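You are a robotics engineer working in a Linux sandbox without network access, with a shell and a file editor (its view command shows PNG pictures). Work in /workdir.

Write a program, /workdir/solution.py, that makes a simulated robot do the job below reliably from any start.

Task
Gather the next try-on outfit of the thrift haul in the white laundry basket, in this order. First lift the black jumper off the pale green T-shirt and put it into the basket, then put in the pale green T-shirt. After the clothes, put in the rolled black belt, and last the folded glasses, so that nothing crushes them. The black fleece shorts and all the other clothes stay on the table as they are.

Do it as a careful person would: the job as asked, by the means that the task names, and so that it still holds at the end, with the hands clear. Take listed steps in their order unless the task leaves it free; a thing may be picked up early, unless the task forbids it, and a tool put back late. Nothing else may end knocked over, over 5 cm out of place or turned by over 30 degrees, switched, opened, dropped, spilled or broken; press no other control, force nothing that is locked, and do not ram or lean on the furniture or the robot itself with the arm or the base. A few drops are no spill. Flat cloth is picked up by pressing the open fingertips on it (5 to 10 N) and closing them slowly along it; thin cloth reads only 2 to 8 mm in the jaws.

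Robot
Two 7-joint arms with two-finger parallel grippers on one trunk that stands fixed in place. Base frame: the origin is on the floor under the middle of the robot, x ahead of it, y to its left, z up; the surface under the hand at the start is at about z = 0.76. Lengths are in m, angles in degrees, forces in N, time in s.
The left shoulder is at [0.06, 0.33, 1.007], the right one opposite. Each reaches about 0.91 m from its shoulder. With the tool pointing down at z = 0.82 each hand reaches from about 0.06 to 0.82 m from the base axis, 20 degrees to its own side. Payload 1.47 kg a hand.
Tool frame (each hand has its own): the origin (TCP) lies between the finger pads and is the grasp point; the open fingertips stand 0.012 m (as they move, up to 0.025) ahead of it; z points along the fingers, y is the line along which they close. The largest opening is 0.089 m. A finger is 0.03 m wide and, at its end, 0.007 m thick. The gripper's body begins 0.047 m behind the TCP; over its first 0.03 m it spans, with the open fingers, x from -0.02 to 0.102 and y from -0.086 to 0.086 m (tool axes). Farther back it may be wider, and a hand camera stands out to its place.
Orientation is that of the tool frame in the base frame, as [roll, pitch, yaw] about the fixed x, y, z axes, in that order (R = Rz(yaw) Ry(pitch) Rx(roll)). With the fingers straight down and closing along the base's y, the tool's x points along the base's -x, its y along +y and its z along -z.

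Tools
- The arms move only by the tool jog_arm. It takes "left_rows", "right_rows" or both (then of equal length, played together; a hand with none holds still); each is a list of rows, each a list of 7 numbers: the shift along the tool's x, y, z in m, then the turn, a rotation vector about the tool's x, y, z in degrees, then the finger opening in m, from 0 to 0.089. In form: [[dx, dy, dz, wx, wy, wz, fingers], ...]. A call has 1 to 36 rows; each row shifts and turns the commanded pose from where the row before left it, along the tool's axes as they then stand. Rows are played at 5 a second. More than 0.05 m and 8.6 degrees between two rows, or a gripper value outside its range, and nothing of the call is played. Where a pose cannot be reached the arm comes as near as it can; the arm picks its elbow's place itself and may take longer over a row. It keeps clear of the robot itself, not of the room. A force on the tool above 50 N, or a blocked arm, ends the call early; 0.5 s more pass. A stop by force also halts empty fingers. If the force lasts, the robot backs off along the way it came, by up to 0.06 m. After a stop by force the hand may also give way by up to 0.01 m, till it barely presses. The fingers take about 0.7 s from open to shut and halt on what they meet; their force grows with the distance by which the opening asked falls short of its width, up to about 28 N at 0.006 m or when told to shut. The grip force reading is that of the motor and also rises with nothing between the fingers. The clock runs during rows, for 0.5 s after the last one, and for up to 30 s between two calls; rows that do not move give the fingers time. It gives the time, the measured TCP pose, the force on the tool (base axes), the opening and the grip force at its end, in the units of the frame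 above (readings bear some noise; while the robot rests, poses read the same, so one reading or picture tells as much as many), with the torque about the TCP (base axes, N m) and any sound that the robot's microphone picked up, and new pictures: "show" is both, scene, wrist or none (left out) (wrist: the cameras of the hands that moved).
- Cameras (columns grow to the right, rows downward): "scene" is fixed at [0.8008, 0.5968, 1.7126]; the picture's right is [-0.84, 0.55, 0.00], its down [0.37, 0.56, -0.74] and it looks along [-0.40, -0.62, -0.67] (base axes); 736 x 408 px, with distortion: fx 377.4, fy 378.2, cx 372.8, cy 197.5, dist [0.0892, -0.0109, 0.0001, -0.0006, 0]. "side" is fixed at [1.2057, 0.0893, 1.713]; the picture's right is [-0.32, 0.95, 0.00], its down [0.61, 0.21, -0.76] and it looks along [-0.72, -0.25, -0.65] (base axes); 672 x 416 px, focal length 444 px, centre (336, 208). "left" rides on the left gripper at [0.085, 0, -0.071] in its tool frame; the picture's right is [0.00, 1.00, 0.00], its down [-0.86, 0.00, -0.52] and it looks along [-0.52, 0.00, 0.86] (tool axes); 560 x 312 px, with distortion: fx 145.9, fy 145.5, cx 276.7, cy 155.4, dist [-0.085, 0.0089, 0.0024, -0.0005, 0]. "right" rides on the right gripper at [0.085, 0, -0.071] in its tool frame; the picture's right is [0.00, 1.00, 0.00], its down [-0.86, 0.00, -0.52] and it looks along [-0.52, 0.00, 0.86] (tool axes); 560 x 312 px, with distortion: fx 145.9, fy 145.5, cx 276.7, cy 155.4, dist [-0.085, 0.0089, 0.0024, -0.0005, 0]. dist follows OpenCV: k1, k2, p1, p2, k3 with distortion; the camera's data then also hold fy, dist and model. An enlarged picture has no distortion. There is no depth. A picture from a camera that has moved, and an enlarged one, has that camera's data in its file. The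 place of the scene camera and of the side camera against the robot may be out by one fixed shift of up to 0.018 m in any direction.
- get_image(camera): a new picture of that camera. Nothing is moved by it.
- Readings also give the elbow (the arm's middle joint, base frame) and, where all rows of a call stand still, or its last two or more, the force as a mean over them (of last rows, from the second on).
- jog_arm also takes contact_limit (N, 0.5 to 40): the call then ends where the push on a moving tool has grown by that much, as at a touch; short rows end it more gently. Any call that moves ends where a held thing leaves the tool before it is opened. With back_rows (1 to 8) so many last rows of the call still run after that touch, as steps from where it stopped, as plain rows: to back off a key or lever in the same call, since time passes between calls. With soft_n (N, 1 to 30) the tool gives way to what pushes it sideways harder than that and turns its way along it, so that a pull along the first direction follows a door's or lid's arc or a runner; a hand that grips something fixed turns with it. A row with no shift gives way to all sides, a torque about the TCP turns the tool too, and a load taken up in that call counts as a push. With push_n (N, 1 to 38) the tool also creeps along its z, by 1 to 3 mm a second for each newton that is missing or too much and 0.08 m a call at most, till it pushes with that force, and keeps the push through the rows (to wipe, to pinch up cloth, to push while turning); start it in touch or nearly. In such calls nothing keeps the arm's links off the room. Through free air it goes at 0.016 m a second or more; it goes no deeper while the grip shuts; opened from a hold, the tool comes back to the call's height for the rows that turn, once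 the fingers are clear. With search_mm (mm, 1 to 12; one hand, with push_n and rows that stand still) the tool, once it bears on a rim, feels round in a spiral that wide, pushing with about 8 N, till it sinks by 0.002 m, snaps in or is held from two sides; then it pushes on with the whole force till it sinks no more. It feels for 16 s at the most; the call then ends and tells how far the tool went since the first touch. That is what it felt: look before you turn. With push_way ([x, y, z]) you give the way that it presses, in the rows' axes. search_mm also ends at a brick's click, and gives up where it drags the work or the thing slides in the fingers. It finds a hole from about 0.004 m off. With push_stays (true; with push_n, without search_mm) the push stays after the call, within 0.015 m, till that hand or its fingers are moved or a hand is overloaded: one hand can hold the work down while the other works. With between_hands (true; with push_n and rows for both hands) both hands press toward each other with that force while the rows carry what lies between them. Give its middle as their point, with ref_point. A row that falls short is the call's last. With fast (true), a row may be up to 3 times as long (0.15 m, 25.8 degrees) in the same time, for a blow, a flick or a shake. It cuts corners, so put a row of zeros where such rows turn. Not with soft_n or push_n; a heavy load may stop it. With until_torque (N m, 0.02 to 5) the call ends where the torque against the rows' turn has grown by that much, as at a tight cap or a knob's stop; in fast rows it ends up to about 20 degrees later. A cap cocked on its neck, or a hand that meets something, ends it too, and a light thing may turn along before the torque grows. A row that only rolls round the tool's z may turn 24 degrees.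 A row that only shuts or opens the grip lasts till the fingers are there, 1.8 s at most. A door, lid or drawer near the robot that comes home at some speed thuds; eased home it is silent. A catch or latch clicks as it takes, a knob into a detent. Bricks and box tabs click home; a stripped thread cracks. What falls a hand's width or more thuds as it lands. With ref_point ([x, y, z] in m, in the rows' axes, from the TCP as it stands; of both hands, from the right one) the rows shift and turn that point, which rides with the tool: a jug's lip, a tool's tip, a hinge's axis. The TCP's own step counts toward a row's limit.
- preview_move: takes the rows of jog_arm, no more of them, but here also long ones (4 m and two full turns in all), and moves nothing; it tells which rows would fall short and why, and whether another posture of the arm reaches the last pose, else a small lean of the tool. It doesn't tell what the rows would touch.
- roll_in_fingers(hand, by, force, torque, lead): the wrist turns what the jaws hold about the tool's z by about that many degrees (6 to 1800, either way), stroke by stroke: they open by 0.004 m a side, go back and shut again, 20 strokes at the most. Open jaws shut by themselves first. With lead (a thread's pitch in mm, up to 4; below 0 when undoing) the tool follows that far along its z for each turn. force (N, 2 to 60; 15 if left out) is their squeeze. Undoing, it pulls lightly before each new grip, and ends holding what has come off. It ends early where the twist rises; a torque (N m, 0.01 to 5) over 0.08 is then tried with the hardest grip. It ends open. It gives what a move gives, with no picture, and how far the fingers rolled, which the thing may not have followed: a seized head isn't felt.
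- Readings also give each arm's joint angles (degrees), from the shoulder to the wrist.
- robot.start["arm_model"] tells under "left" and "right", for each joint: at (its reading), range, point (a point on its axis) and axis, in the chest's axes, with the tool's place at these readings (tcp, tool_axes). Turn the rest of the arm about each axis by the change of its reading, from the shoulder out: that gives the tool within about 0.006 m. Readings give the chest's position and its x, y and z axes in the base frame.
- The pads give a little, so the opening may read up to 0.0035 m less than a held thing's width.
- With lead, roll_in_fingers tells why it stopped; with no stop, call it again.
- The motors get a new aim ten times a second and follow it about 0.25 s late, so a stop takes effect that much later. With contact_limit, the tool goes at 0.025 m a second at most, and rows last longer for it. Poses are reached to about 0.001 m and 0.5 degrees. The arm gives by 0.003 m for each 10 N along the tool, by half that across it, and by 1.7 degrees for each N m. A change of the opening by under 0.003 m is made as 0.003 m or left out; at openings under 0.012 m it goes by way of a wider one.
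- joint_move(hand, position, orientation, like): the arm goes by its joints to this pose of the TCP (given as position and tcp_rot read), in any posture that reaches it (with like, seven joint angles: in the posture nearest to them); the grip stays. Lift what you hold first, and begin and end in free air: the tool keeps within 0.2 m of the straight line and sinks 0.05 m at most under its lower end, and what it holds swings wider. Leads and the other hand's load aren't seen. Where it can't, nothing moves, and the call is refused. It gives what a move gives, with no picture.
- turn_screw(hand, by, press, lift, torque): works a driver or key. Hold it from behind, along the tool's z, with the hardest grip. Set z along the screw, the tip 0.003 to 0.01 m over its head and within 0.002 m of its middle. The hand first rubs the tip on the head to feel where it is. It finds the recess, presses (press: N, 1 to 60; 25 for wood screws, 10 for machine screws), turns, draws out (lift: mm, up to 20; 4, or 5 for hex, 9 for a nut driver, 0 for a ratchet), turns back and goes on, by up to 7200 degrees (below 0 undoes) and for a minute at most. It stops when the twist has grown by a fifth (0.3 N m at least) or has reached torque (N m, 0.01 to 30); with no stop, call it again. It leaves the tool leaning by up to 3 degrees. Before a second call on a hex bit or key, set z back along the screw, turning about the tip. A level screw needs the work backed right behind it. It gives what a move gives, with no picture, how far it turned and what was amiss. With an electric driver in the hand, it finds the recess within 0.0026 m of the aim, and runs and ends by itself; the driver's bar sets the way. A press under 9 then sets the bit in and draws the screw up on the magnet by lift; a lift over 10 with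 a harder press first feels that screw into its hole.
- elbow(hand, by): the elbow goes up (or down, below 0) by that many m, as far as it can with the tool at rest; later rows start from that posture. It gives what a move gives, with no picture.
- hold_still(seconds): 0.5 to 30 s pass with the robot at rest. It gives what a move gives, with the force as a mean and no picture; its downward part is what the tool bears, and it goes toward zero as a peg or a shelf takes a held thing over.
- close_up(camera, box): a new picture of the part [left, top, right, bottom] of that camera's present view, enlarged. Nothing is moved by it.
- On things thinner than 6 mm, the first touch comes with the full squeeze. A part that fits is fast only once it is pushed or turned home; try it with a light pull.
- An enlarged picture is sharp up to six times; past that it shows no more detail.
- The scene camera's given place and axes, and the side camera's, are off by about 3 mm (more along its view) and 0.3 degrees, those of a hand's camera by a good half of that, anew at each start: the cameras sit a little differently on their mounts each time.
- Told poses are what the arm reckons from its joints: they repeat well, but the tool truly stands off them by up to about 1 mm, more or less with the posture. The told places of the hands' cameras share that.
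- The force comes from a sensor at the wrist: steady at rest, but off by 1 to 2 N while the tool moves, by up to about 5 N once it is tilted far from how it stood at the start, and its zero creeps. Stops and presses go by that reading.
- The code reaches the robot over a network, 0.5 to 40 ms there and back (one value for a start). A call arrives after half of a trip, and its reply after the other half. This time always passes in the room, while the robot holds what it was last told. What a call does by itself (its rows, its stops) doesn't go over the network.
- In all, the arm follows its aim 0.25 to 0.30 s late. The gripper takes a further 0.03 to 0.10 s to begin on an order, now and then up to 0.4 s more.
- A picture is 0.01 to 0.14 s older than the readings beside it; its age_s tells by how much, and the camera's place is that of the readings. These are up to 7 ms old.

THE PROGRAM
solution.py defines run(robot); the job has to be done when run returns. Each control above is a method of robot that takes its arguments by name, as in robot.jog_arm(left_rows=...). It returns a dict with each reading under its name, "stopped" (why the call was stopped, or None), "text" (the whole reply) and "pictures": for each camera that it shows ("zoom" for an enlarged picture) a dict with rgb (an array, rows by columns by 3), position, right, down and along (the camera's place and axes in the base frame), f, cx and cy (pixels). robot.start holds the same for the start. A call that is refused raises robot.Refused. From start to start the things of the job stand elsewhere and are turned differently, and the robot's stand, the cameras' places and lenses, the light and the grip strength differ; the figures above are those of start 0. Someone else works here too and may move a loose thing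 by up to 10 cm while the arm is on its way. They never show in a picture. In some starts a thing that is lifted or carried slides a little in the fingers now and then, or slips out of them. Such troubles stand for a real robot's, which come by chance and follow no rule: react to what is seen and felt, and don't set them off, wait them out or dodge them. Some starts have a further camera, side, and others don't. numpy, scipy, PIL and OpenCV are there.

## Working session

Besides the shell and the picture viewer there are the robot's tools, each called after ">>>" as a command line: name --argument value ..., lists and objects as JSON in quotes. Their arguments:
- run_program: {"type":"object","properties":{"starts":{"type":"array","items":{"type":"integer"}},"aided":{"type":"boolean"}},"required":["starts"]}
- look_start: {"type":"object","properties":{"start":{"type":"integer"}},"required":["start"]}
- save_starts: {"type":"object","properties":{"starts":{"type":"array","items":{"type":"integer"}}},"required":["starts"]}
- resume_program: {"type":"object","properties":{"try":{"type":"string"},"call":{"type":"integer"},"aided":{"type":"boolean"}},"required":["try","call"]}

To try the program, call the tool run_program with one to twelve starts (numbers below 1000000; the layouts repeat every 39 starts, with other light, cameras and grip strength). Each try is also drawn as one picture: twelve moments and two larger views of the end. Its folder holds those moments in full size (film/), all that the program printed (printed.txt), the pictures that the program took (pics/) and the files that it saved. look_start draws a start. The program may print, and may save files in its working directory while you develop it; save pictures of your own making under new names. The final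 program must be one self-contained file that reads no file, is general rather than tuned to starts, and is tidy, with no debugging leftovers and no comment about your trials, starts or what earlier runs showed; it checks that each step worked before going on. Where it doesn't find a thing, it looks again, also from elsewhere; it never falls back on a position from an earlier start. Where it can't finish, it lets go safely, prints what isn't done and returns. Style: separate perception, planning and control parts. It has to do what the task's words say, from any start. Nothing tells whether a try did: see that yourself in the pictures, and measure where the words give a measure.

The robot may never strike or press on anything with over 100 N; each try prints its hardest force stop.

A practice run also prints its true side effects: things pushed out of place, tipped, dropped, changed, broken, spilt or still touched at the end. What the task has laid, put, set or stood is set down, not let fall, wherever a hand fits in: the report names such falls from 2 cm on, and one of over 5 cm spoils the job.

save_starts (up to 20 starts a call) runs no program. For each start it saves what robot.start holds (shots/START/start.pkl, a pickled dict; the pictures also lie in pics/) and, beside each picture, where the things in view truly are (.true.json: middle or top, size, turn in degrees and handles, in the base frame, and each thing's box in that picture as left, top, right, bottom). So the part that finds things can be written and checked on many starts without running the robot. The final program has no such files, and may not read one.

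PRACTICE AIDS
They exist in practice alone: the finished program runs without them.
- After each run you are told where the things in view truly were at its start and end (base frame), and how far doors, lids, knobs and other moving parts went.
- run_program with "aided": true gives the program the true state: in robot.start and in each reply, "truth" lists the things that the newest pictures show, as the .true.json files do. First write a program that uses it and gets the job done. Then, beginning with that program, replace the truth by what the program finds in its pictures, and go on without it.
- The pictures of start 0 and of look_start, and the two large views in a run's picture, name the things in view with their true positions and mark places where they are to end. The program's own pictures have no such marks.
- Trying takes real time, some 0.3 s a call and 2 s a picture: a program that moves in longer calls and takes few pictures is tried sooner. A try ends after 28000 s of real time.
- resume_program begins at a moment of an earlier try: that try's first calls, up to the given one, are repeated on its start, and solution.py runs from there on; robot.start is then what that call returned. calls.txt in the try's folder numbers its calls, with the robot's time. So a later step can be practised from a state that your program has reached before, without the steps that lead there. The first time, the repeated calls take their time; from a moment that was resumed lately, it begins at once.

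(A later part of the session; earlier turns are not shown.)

View /workdir/out/a.png

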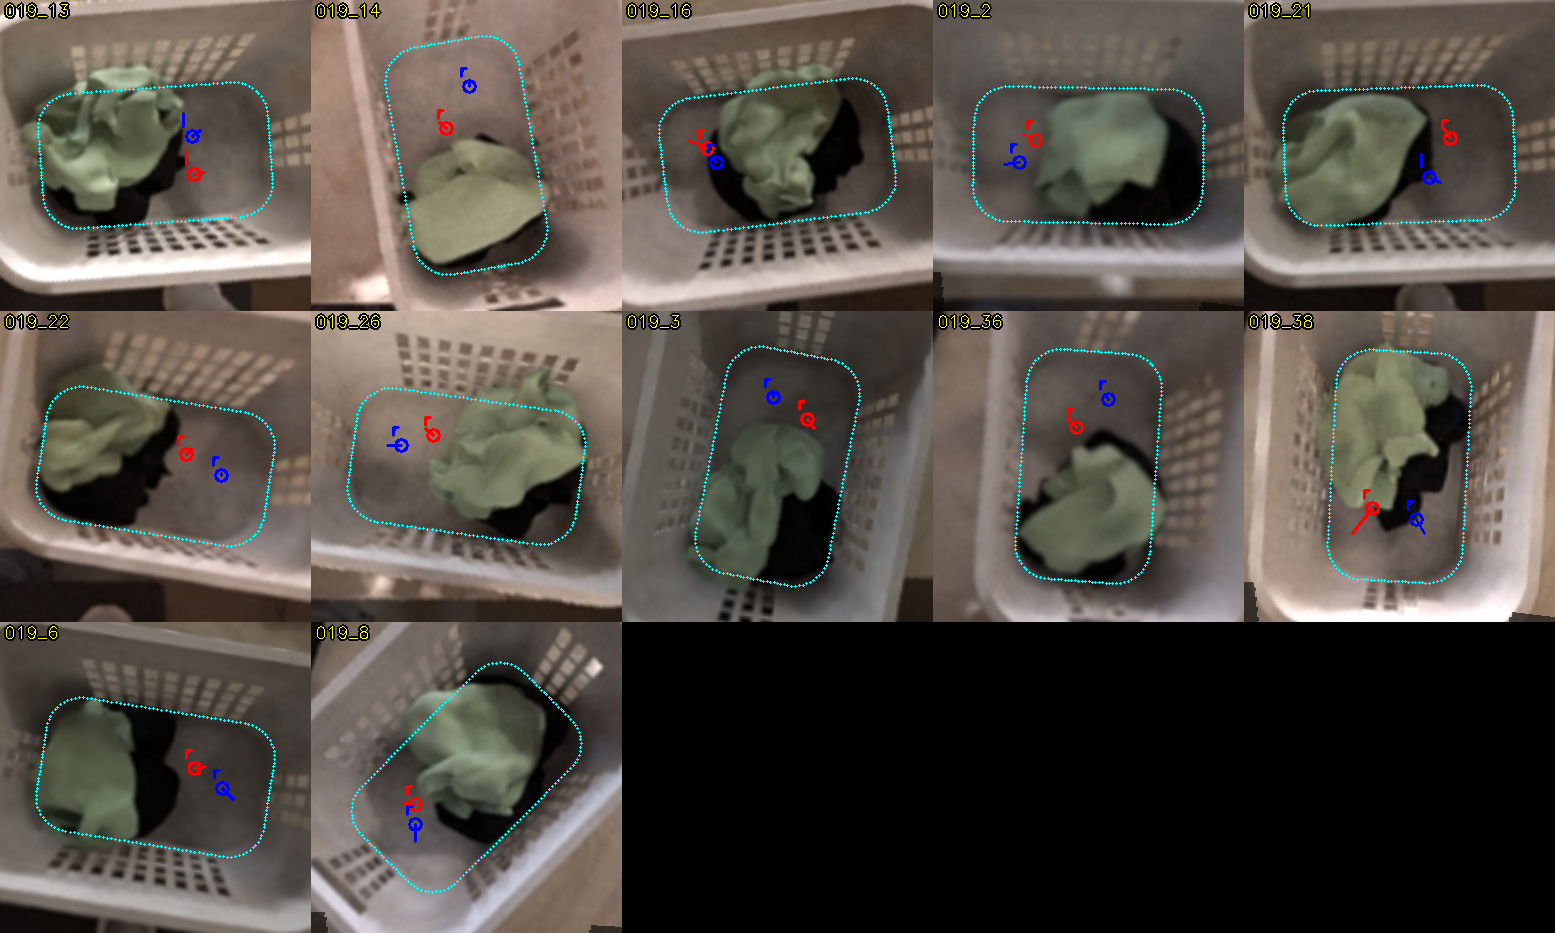

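```bash
cd /workdir && wc -l src/*.py && cat src/00_head.py src/10_arm.py src/20_view.py
```

```text
   57 src/00_head.py
  245 src/10_arm.py
  128 src/20_view.py
   77 src/25_basket.py
  160 src/30_cloth.py
  160 src/35_small.py
  355 src/50_plan.py
  222 src/60_control.py
  440 src/70_job.py
 1844 total
"""Gather a jumper, a T-shirt, a rolled belt and folded glasses in a laundry basket.

Parts: geometry and models, perception, planning, control, and the job itself.
Lengths are in m, forces in N and angles in degrees, all in the robot's base frame.
"""
import itertools
from dataclasses import dataclass, replace

import cv2
import numpy as np
from scipy import ndimage, optimize
from scipy.spatial.transform import Rotation

HANDS = ("left", "right")
OTHER = {"left": "right", "right": "left"}
OWN_SIDE = {"left": 1.0, "right": -1.0}
UP = np.array([0.0, 0.0, 1.0])
TABLE_Z = 0.76
WIDE_OPEN = 0.089


# ---------------------------------------------------------------------------
# Geometry and models
# ---------------------------------------------------------------------------

def turn_z(angle):
    c, s = np.cos(np.radians(angle)), np.sin(np.radians(angle))
    return np.array([[c, -s, 0.0], [s, c, 0.0], [0.0, 0.0, 1.0]])


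def turn_y(angle):
    c, s = np.cos(np.radians(angle)), np.sin(np.radians(angle))
    return np.array([[c, 0.0, s], [0.0, 1.0, 0.0], [-s, 0.0, c]])


def heading(angle):
    """Level unit vector(s) at that angle from the base's x."""
    angle = np.radians(angle)
    return np.stack([np.cos(angle), np.sin(angle)], axis=-1)


def bearing(vector):
    return float(np.degrees(np.arctan2(vector[1], vector[0])))


def wrapped(angle, period=360.0):
    return (angle + period / 2) % period - period / 2


def at_height(xy, z):
    xy = np.asarray(xy, float)[..., :2]
    return np.concatenate([xy, np.broadcast_to(np.asarray(z, float)[..., None], xy.shape[:-1] + (1,))], axis=-1)


def distance(a, b):
    """Level distance between two points."""
    return float(np.hypot(a[0] - b[0], a[1] - b[1]))


@dataclass
class Stance:
    """A pose with the elbow up: the fingers lean away from the shoulder, and roll is the last joint's angle."""

    point: np.ndarray
    lean: float = 0.0
    roll: float = 0.0


class ArmModel:
    """Kinematics of one arm, and spheres that cover its links and its gripper."""

    LONGEST = 0.638        # shoulder to wrist, a little short of a straight elbow
    WELL_BENT = 0.612      # shoulder to wrist, with the elbow clearly bent
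    SHORTEST = 0.165       # shoulder to wrist, a little short of a folded elbow
    TOOL_LENGTH = 0.247    # wrist to TCP, along the fingers
    WRIST_OFFSET = 0.076   # wrist to TCP, across the fingers

    def __init__(self, hand, start):
        model = start["arm_model"][hand]
        origin, axes = np.array(start["chest position"]), np.array(start["chest axes"])
        self.hand = hand
        self.at = np.array(model["at"])
        self.range = np.array(model["range"])
        self.points = origin + np.array(model["point"]) @ axes
        self.axes = np.array(model["axis"]) @ axes
        self.axes /= np.linalg.norm(self.axes, axis=1, keepdims=True)
        self.tcp = origin + np.array(model["tcp"]) @ axes
        self.tool = Rotation.from_matrix((np.array(model["tool_axes"]) @ axes).T).as_matrix()
        self.shoulder = self.points[0]
        self._cross = np.array([np.cross(np.eye(3), axis) for axis in self.axes])
        self._cover()

    def _cover(self):
        p, a = self.points, -OWN_SIDE[self.hand] * self.axes
        upper = (p[2] - p[1]) / np.linalg.norm(p[2] - p[1])
        fore = a[4] * np.sign(a[4] @ (p[4] - p[3]))
        wrist_top = self.tcp - self.TOOL_LENGTH * self.tool[:, 2]

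        def tool(x, y, z):
            return self.tcp + self.tool @ [x, y, z]

        chains = [
            (1, 0.048, [p[1], p[1] + 0.075 * a[1], p[1] + 0.075 * a[1] + 0.10 * upper, p[1] + 0.12 * upper]),
            (2, 0.046, [p[1] + 0.13 * upper, p[1] + 0.21 * upper, p[3], p[3] - 0.03 * a[3]]),
            (3, 0.046, [p[3] - 0.03 * a[3], p[3] - 0.075 * a[3], p[4] - 0.26 * fore - 0.05 * a[3],
                        p[4] - 0.24 * fore]),
            (4, 0.040, [p[4] - 0.23 * fore, p[4] - 0.15 * fore, p[4] - 0.08 * fore - 0.05 * a[5],
                        p[4] - 0.05 * a[5], p[4] + 0.01 * a[5]]),
            (5, 0.042, [p[4], wrist_top, tool(0, 0, -0.16)]),
            (6, 0.045, [tool(0, 0, -0.16), tool(0, 0, -0.10)]),
            (6, 0.025, [tool(0, -0.062, -0.065), tool(0, 0.062, -0.065)]),
            (6, 0.030, [tool(-0.025, 0, -0.09), tool(0.075, 0, -0.085)]),
            (6, 0.016, [tool(0, -0.05, -0.03), tool(0, -0.045, 0.0)]),
            (6, 0.016, [tool(0, 0.05, -0.03), tool(0, 0.045, 0.0)]),
        ]
        spheres = []
        for link, radius, chain in chains:
            for first, last in zip(chain, chain[1:]):
                count = int(np.linalg.norm(last - first) / 0.025) + 2
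                spheres += [(link, radius, centre) for centre in np.linspace(first, last, count)]
        self.sphere_link, self.sphere_radius, self._centres = (np.array(column) for column in zip(*spheres))

    def _links(self, joints):
        """Rotation and shift of every link from the model's posture, for rows of joint angles."""
        change = np.radians(np.atleast_2d(joints) - self.at)[..., None, None]
        own = np.eye(3) + np.sin(change) * self._cross + (1 - np.cos(change)) * (self._cross @ self._cross)
        own_shift = self.points - np.einsum("njab,jb->nja", own, self.points)
        turns, shifts = own.copy(), own_shift.copy()
        for j in range(1, 7):
            turns[:, j] = turns[:, j - 1] @ own[:, j]
            shifts[:, j] = shifts[:, j - 1] + np.einsum("nab,nb->na", turns[:, j - 1], own_shift[:, j])
        return turns, shifts

    def spheres(self, joints):
        turns, shifts = self._links(joints)
        link = self.sphere_link
        return np.einsum("nsab,sb->nsa", turns[:, link], self._centres) + shifts[:, link]

    def forward(self, joints):
        """TCP and tool axes for rows of joint angles."""
        turns, shifts = self._links(joints)
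        return turns[:, 6] @ self.tcp + shifts[:, 6], turns[:, 6] @ self.tool

    def polar(self, points):
        """Bearing, level distance and height of points, seen from the shoulder."""
        offset = np.asarray(points, float) - self.shoulder
        return (np.degrees(np.arctan2(offset[..., 1], offset[..., 0])),
                np.hypot(offset[..., 0], offset[..., 1]), offset[..., 2])

    def wrist(self, points, lean):
        """Place of the wrist in the arm's upright plane, with the fingers leaning outward by lean."""
        _, out, up = self.polar(points)
        s, c = np.sin(np.radians(lean)), np.cos(np.radians(lean))
        return (out - self.TOOL_LENGTH * s - self.WRIST_OFFSET * c,
                up + self.TOOL_LENGTH * c - self.WRIST_OFFSET * s)

    def fitting_lean(self, points, wish=0.0):
        """The lean nearest to the wish at which the elbow is neither stretched nor folded shut."""
        _, out, up = self.polar(points)
        far, tool = np.hypot(out, up), np.hypot(self.TOOL_LENGTH, self.WRIST_OFFSET)
        in_line = np.degrees(np.arctan2(out, -up) - np.arctan2(self.WRIST_OFFSET, self.TOOL_LENGTH))

        def swing(span):
            return np.degrees(np.arccos(np.clip((far ** 2 + tool ** 2 - span ** 2) / (2 * far * tool), -1, 1)))

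        return np.clip(wish, in_line - swing(self.LONGEST), in_line - swing(self.SHORTEST))

    def ceiling(self, points):
        """The greatest height that the TCP reaches above points."""
        reach = self.LONGEST + np.hypot(self.TOOL_LENGTH, self.WRIST_OFFSET) - 0.003
        return self.shoulder[2] + np.sqrt(np.maximum(reach ** 2 - self.polar(points)[1] ** 2, 0))

    def place(self, angle, out, z):
        """The point at a bearing and a level distance from the shoulder, at height z."""
        return at_height(self.shoulder[:2] + np.asarray(out)[..., None] * heading(angle), z)

    def stance(self, point, lean=0.0, roll=0.0):
        point = np.asarray(point, float)
        return Stance(point, float(self.fitting_lean(point, lean)), float(roll))

    def drawn_in(self, stance):
        """The same stance, or one a little nearer the shoulder if the elbow would be almost straight."""
        out, up = self.wrist(stance.point, stance.lean)
        excess = 1 - self.WELL_BENT / np.hypot(out, up)
        if excess <= 0:
            return stance
        angle, far, _ = self.polar(stance.point)
        return Stance(self.place(angle, far - excess * out, stance.point[2] - excess * up), stance.lean, stance.roll)

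    def sweep(self, first, last, step=0.04, turn=7.0):
        """Points, leans and rolls of the way round the shoulder from one stance to another."""
        ends = np.array([[*self.polar(s.point)[:2], s.point[2], s.lean, s.roll] for s in (first, last)])
        fine = np.linspace(ends[0], ends[1], 200)
        points = self.place(*fine[:, :3].T)
        leans = self.fitting_lean(points, fine[:, 3])
        turning = np.hypot(np.abs(np.diff(fine[:, 0])) + np.abs(np.diff(fine[:, 4])), np.diff(leans))
        effort = np.maximum(np.linalg.norm(np.diff(points, axis=0), axis=1) / step, turning / turn)
        effort = np.concatenate([[0.0], np.cumsum(effort + 1e-9)])
        marks = np.linspace(0, effort[-1], int(np.ceil(effort[-1])) + 1)[1:]
        table = np.column_stack([points, leans, fine[:, 4]])
        table = np.column_stack([np.interp(marks, effort, column) for column in table.T])
        return table[:, :3], table[:, 3], table[:, 4]

    def upright_joints(self, points, lean, roll):
        """Joint angles of the elbow-up posture; NaN where the pose is out of reach."""
        out, up = self.wrist(points, lean)
        upper, fore = np.hypot(0.293, 0.0525), np.hypot(0.3425, 0.0775)
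        upper_set, fore_set = np.degrees(np.arctan2(0.0525, 0.293)), np.degrees(np.arctan2(0.0775, 0.3425))
        cosine = (out ** 2 + up ** 2 - upper ** 2 - fore ** 2) / (2 * upper * fore)
        bend = np.arccos(np.where(np.abs(cosine) < 1, cosine, np.nan))
        pitch = np.arctan2(out, up) - np.arctan2(fore * np.sin(bend), upper + fore * np.cos(bend))
        second, fourth = np.degrees(pitch) - upper_set, np.degrees(bend) + upper_set + fore_set
        first = -OWN_SIDE[self.hand] * self.polar(points)[0]
        joints = np.stack(np.broadcast_arrays(first, second, 0.0, fourth, 0.0, 180 - second - fourth - lean, roll), -1)
        within = np.all((joints > self.range[:, 0] + 3) & (joints < self.range[:, 1] - 3), axis=-1)
        return np.where(within[..., None], joints, np.nan)

    def orientation(self, point, lean, roll):
        """Tool axes of the elbow-up posture; at roll 0 the camera is on the side away from the shoulder."""
        spin = OWN_SIDE[self.hand] * (roll + 180.0)
        return turn_z(self.polar(point)[0]) @ turn_y(-lean) @ turn_z(spin) @ np.diag([-1.0, 1.0, -1.0])

    def roll_for(self, point, closing):
        """The roll at which the tool's y has that bearing."""
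        return wrapped(OWN_SIDE[self.hand] * (closing - 90.0 - self.polar(point)[0]) - 180.0)


@dataclass
class Basket:
    """The laundry basket: a tapered tub with rounded corners and a flat rim."""

    centre: np.ndarray
    yaw: float

    RIM_Z = TABLE_Z + 0.27
    FLOOR_Z = TABLE_Z + 0.007
    RIM = (0.290, 0.195, 0.100)      # half length, half width, corner radius
    MOUTH = (0.268, 0.173, 0.078)
    FLOOR = (0.230, 0.135, 0.070)

    def to_base(self, local):
        return np.asarray(local) @ turn_z(self.yaw)[:2, :2].T + self.centre

    def to_local(self, points):
        return (np.asarray(points, float)[..., :2] - self.centre) @ turn_z(self.yaw)[:2, :2]

    def outside(self, points, shape):
        """Level distance of points beyond a rounded rectangle round the basket's middle; negative within."""
        half_length, half_width, radius = shape
        local = np.abs(self.to_local(points))
        x, y = local[..., 0] - half_length + radius, local[..., 1] - half_width + radius
        return np.hypot(np.maximum(x, 0), np.maximum(y, 0)) + np.minimum(np.maximum(x, y), 0) - radius

    def outline(self, shape):
        """Points round such a rectangle, about 0.01 m apart, with the bearings of their outward normals."""
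        half_length, half_width, radius = shape
        corners = np.array([[1, 1], [-1, 1], [-1, -1], [1, -1]]) * [half_length - radius, half_width - radius]
        centres, normals = [], []
        for i, corner in enumerate(corners):
            straight = np.linspace(corner, corners[(i + 1) % 4], 19 if i % 2 else 38, endpoint=False)
            centres += [corner] * 14 + list(straight)
            normals += list(np.linspace(90 * i, 90 * i + 90, 14, endpoint=False)) + [90 * i + 90] * len(straight)
        return self.to_base(np.array(centres) + radius * heading(normals)), np.array(normals) + self.yaw

    def screens(self, eye, points):
        """Whether the basket stands between an eye and low points."""
        screened = np.zeros(points.shape[:-1], bool)
        for share in (0.1, 0.4, 0.7, 1.0):
            z = self.FLOOR_Z + share * (self.RIM_Z - self.FLOOR_Z)
            crossing = points + (eye - points) * np.clip((z - points[..., 2:]) / (eye[2] - points[..., 2:]), 0, 1)
            screened |= self.outside(crossing, np.add(self.FLOOR, share * np.subtract(self.RIM, self.FLOOR))) < 0.008
        return screened

    def gap(self, points):
        """Distance of points from the basket's walls and rim."""
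        z = points[..., 2]
        share = np.clip((z - self.FLOOR_Z) / (self.RIM_Z - self.FLOOR_Z), 0, 1)
        wall_shape = [low + share * (high - low) for low, high in zip(self.FLOOR, self.MOUTH)]
        wall = np.hypot(self.outside(points, wall_shape), np.maximum(z - self.RIM_Z, 0))
        beside = np.maximum(np.maximum(self.outside(points, self.RIM), -self.outside(points, self.MOUTH)), 0)
        return np.minimum(wall, np.hypot(beside, np.maximum(np.abs(z - self.RIM_Z + 0.01) - 0.01, 0)))


@dataclass
class Pinch:
    """A place where cloth may be pinched, with the wished bearing of the closing line."""

    point: np.ndarray
    closing: float
    cost: float = 0.0
    leeway: float = 90.0


@dataclass
class Sighting:
    """A small thing on the table: its middle, and the bearing of its length or its buckle."""

    xy: np.ndarray
    angle: float
    score: float = 0.0
    period: float = 180.0           # the turn after which it looks the same
    top: float = TABLE_Z + 0.038


# ---------------------------------------------------------------------------
# Perception
# ---------------------------------------------------------------------------

class View:
    """One picture with its camera, and the part of it that the robot itself leaves free."""

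    def __init__(self, picture, on_hand=True):
        self.rgb = np.asarray(picture["rgb"], np.float32)
        self.on_hand = on_hand
        self.position = np.array(picture["position"], float)
        self.axes = np.array([picture["right"], picture["down"], picture["along"]], float)
        self.focal = np.array([picture["f"], picture.get("fy", picture["f"])], float)
        self.centre = np.array([picture["cx"], picture["cy"]], float)
        self.dist = np.array(picture.get("dist", np.zeros(5)), float)
        self.size = np.array(self.rgb.shape[1::-1])
        self.free = np.ones(self.rgb.shape[:2], np.uint8)

    def depth(self, points):
        return (np.asarray(points, float) - self.position) @ self.axes[2]

    def project(self, points):
        """Pixels of base points, and which of them fall in the picture."""
        local = (np.asarray(points, float) - self.position) @ self.axes.T
        depth = np.maximum(local[..., 2], 1e-3)
        x, y = np.clip(local[..., 0] / depth, -4, 4), np.clip(local[..., 1] / depth, -4, 4)
        k1, k2, p1, p2, k3 = self.dist
        r2 = x * x + y * y
        scale = 1 + r2 * (k1 + r2 * (k2 + r2 * k3))
        pixels = np.stack([x * scale + 2 * p1 * x * y + p2 * (r2 + 2 * x * x),
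                           y * scale + p1 * (r2 + 2 * y * y) + 2 * p2 * x * y], axis=-1) * self.focal + self.centre
        inside = (local[..., 2] > 0.02) & np.all((pixels > 1) & (pixels < self.size - 2), axis=-1)
        return pixels, inside

    def hide(self, body):
        """Marks the pixels that a convex body covers, given points on its outline."""
        body = body[self.depth(body) > 0.01]
        if len(body) > 2:
            pixels = np.clip(self.project(body)[0], -5000, 5000).astype(np.int32)
            cv2.fillConvexPoly(self.free, cv2.convexHull(pixels), 0)

    def hide_spheres(self, centres, radii):
        rays = centres - self.position
        rays /= np.linalg.norm(rays, axis=1, keepdims=True)
        first = np.cross(rays, self.axes[1] + 0.1 * self.axes[0])
        first /= np.linalg.norm(first, axis=1, keepdims=True)
        rings = heading(np.arange(0, 360, 36)) @ np.stack([first, np.cross(rays, first)], axis=1)
        for outline in centres[:, None] + radii[:, None, None] * rings:
            self.hide(outline)

    def hide_gripper(self, tcp, tool, opening):
        """Marks the body and the fingers of the gripper that this camera rides on."""
        half = opening / 2
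        boxes = [((-0.03, 0.034), (-0.041, 0.041), (-0.10, -0.047))]
        for side in (-1, 1):
            boxes.append(((-0.018, 0.018), (side * (half - 0.002), side * (half + 0.012)), (-0.03, 0.030 - 0.3 * half)))
            boxes.append(((-0.018, 0.020), (side * 0.6 * half, side * (half + 0.022)), (-0.08, -0.018)))
        for box in boxes:
            self.hide(tcp + np.array(list(itertools.product(*box))) @ tool.T)

    def sample(self, points):
        """Colours at a grid of base points, and where they can be trusted."""
        pixels, inside = self.project(points)
        pixels = pixels.astype(np.float32)
        free = cv2.remap(self.free, pixels, None, cv2.INTER_NEAREST)
        return cv2.remap(self.rgb, pixels, None, cv2.INTER_LINEAR, borderMode=cv2.BORDER_REPLICATE), inside & (free > 0)


def disc(radius):
    """A round kernel; its radius is in cells."""
    span = np.arange(-int(radius), int(radius) + 1)
    return (np.hypot(span[:, None], span) <= radius).astype(np.uint8)


class Map:
    """What views show on a level plane, as a grid whose rows run along x and whose columns run along y."""

    def __init__(self, views, centre, half, z, pitch):
        steps = np.arange(-int(half / pitch), int(half / pitch) + 1) * pitch
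        self.pitch = pitch
        self.xy = np.stack(np.meshgrid(steps + centre[0], steps + centre[1], indexing="ij"), axis=-1)
        self.rgb, self.seen = views[0].sample(at_height(self.xy, z))
        for view in views[1:]:
            rgb, seen = view.sample(at_height(self.xy, z))
            self.rgb[seen] = rgb[seen]
            self.seen |= seen

    def smooth(self, image, length):
        return cv2.GaussianBlur(np.asarray(image, np.float32), (0, 0), length / self.pitch)

    def logs(self, blur, grain=6.0):
        """Logarithms of red, green and blue: in them, light and colour cast are plain offsets."""
        return np.moveaxis(np.log(self.smooth(self.rgb, blur) + grain), -1, 0)

    def inset(self, mask):
        """How far each cell lies within a mask."""
        return cv2.distanceTransform(np.asarray(mask, np.uint8), cv2.DIST_L2, 5) * self.pitch

    def opened(self, mask, radius):
        return cv2.morphologyEx(mask.astype(np.uint8), cv2.MORPH_OPEN, disc(radius / self.pitch)) > 0

    def closed(self, mask, radius):
        return cv2.morphologyEx(mask.astype(np.uint8), cv2.MORPH_CLOSE, disc(radius / self.pitch)) > 0

    def area(self, mask):
        return float(np.count_nonzero(mask)) * self.pitch ** 2

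    def patches(self, mask, least):
        """The connected parts of a mask with at least that area, the largest first."""
        labels, count = ndimage.label(mask)
        sizes = np.bincount(labels.ravel(), minlength=count + 1)[1:] * self.pitch ** 2
        return [labels == i + 1 for i in np.argsort(-sizes) if sizes[i] >= least]

    def at(self, image, xy):
        """Values of an image on this grid at base points."""
        cells = np.moveaxis((np.asarray(xy, float) - self.xy[0, 0]) / self.pitch, -1, 0)
        return ndimage.map_coordinates(np.asarray(image, np.float32), cells.reshape(2, -1), order=1).reshape(cells.shape[1:])

    def offsets(self, half):
        """Base offsets of the cells of a square kernel."""
        steps = np.arange(-int(half / self.pitch), int(half / self.pitch) + 1) * self.pitch
        return np.stack(np.meshgrid(steps, steps, indexing="ij"), axis=-1)

    def peak(self, score):
        cell = np.unravel_index(np.argmax(score), score.shape)
        return self.xy[cell], float(score[cell])
```

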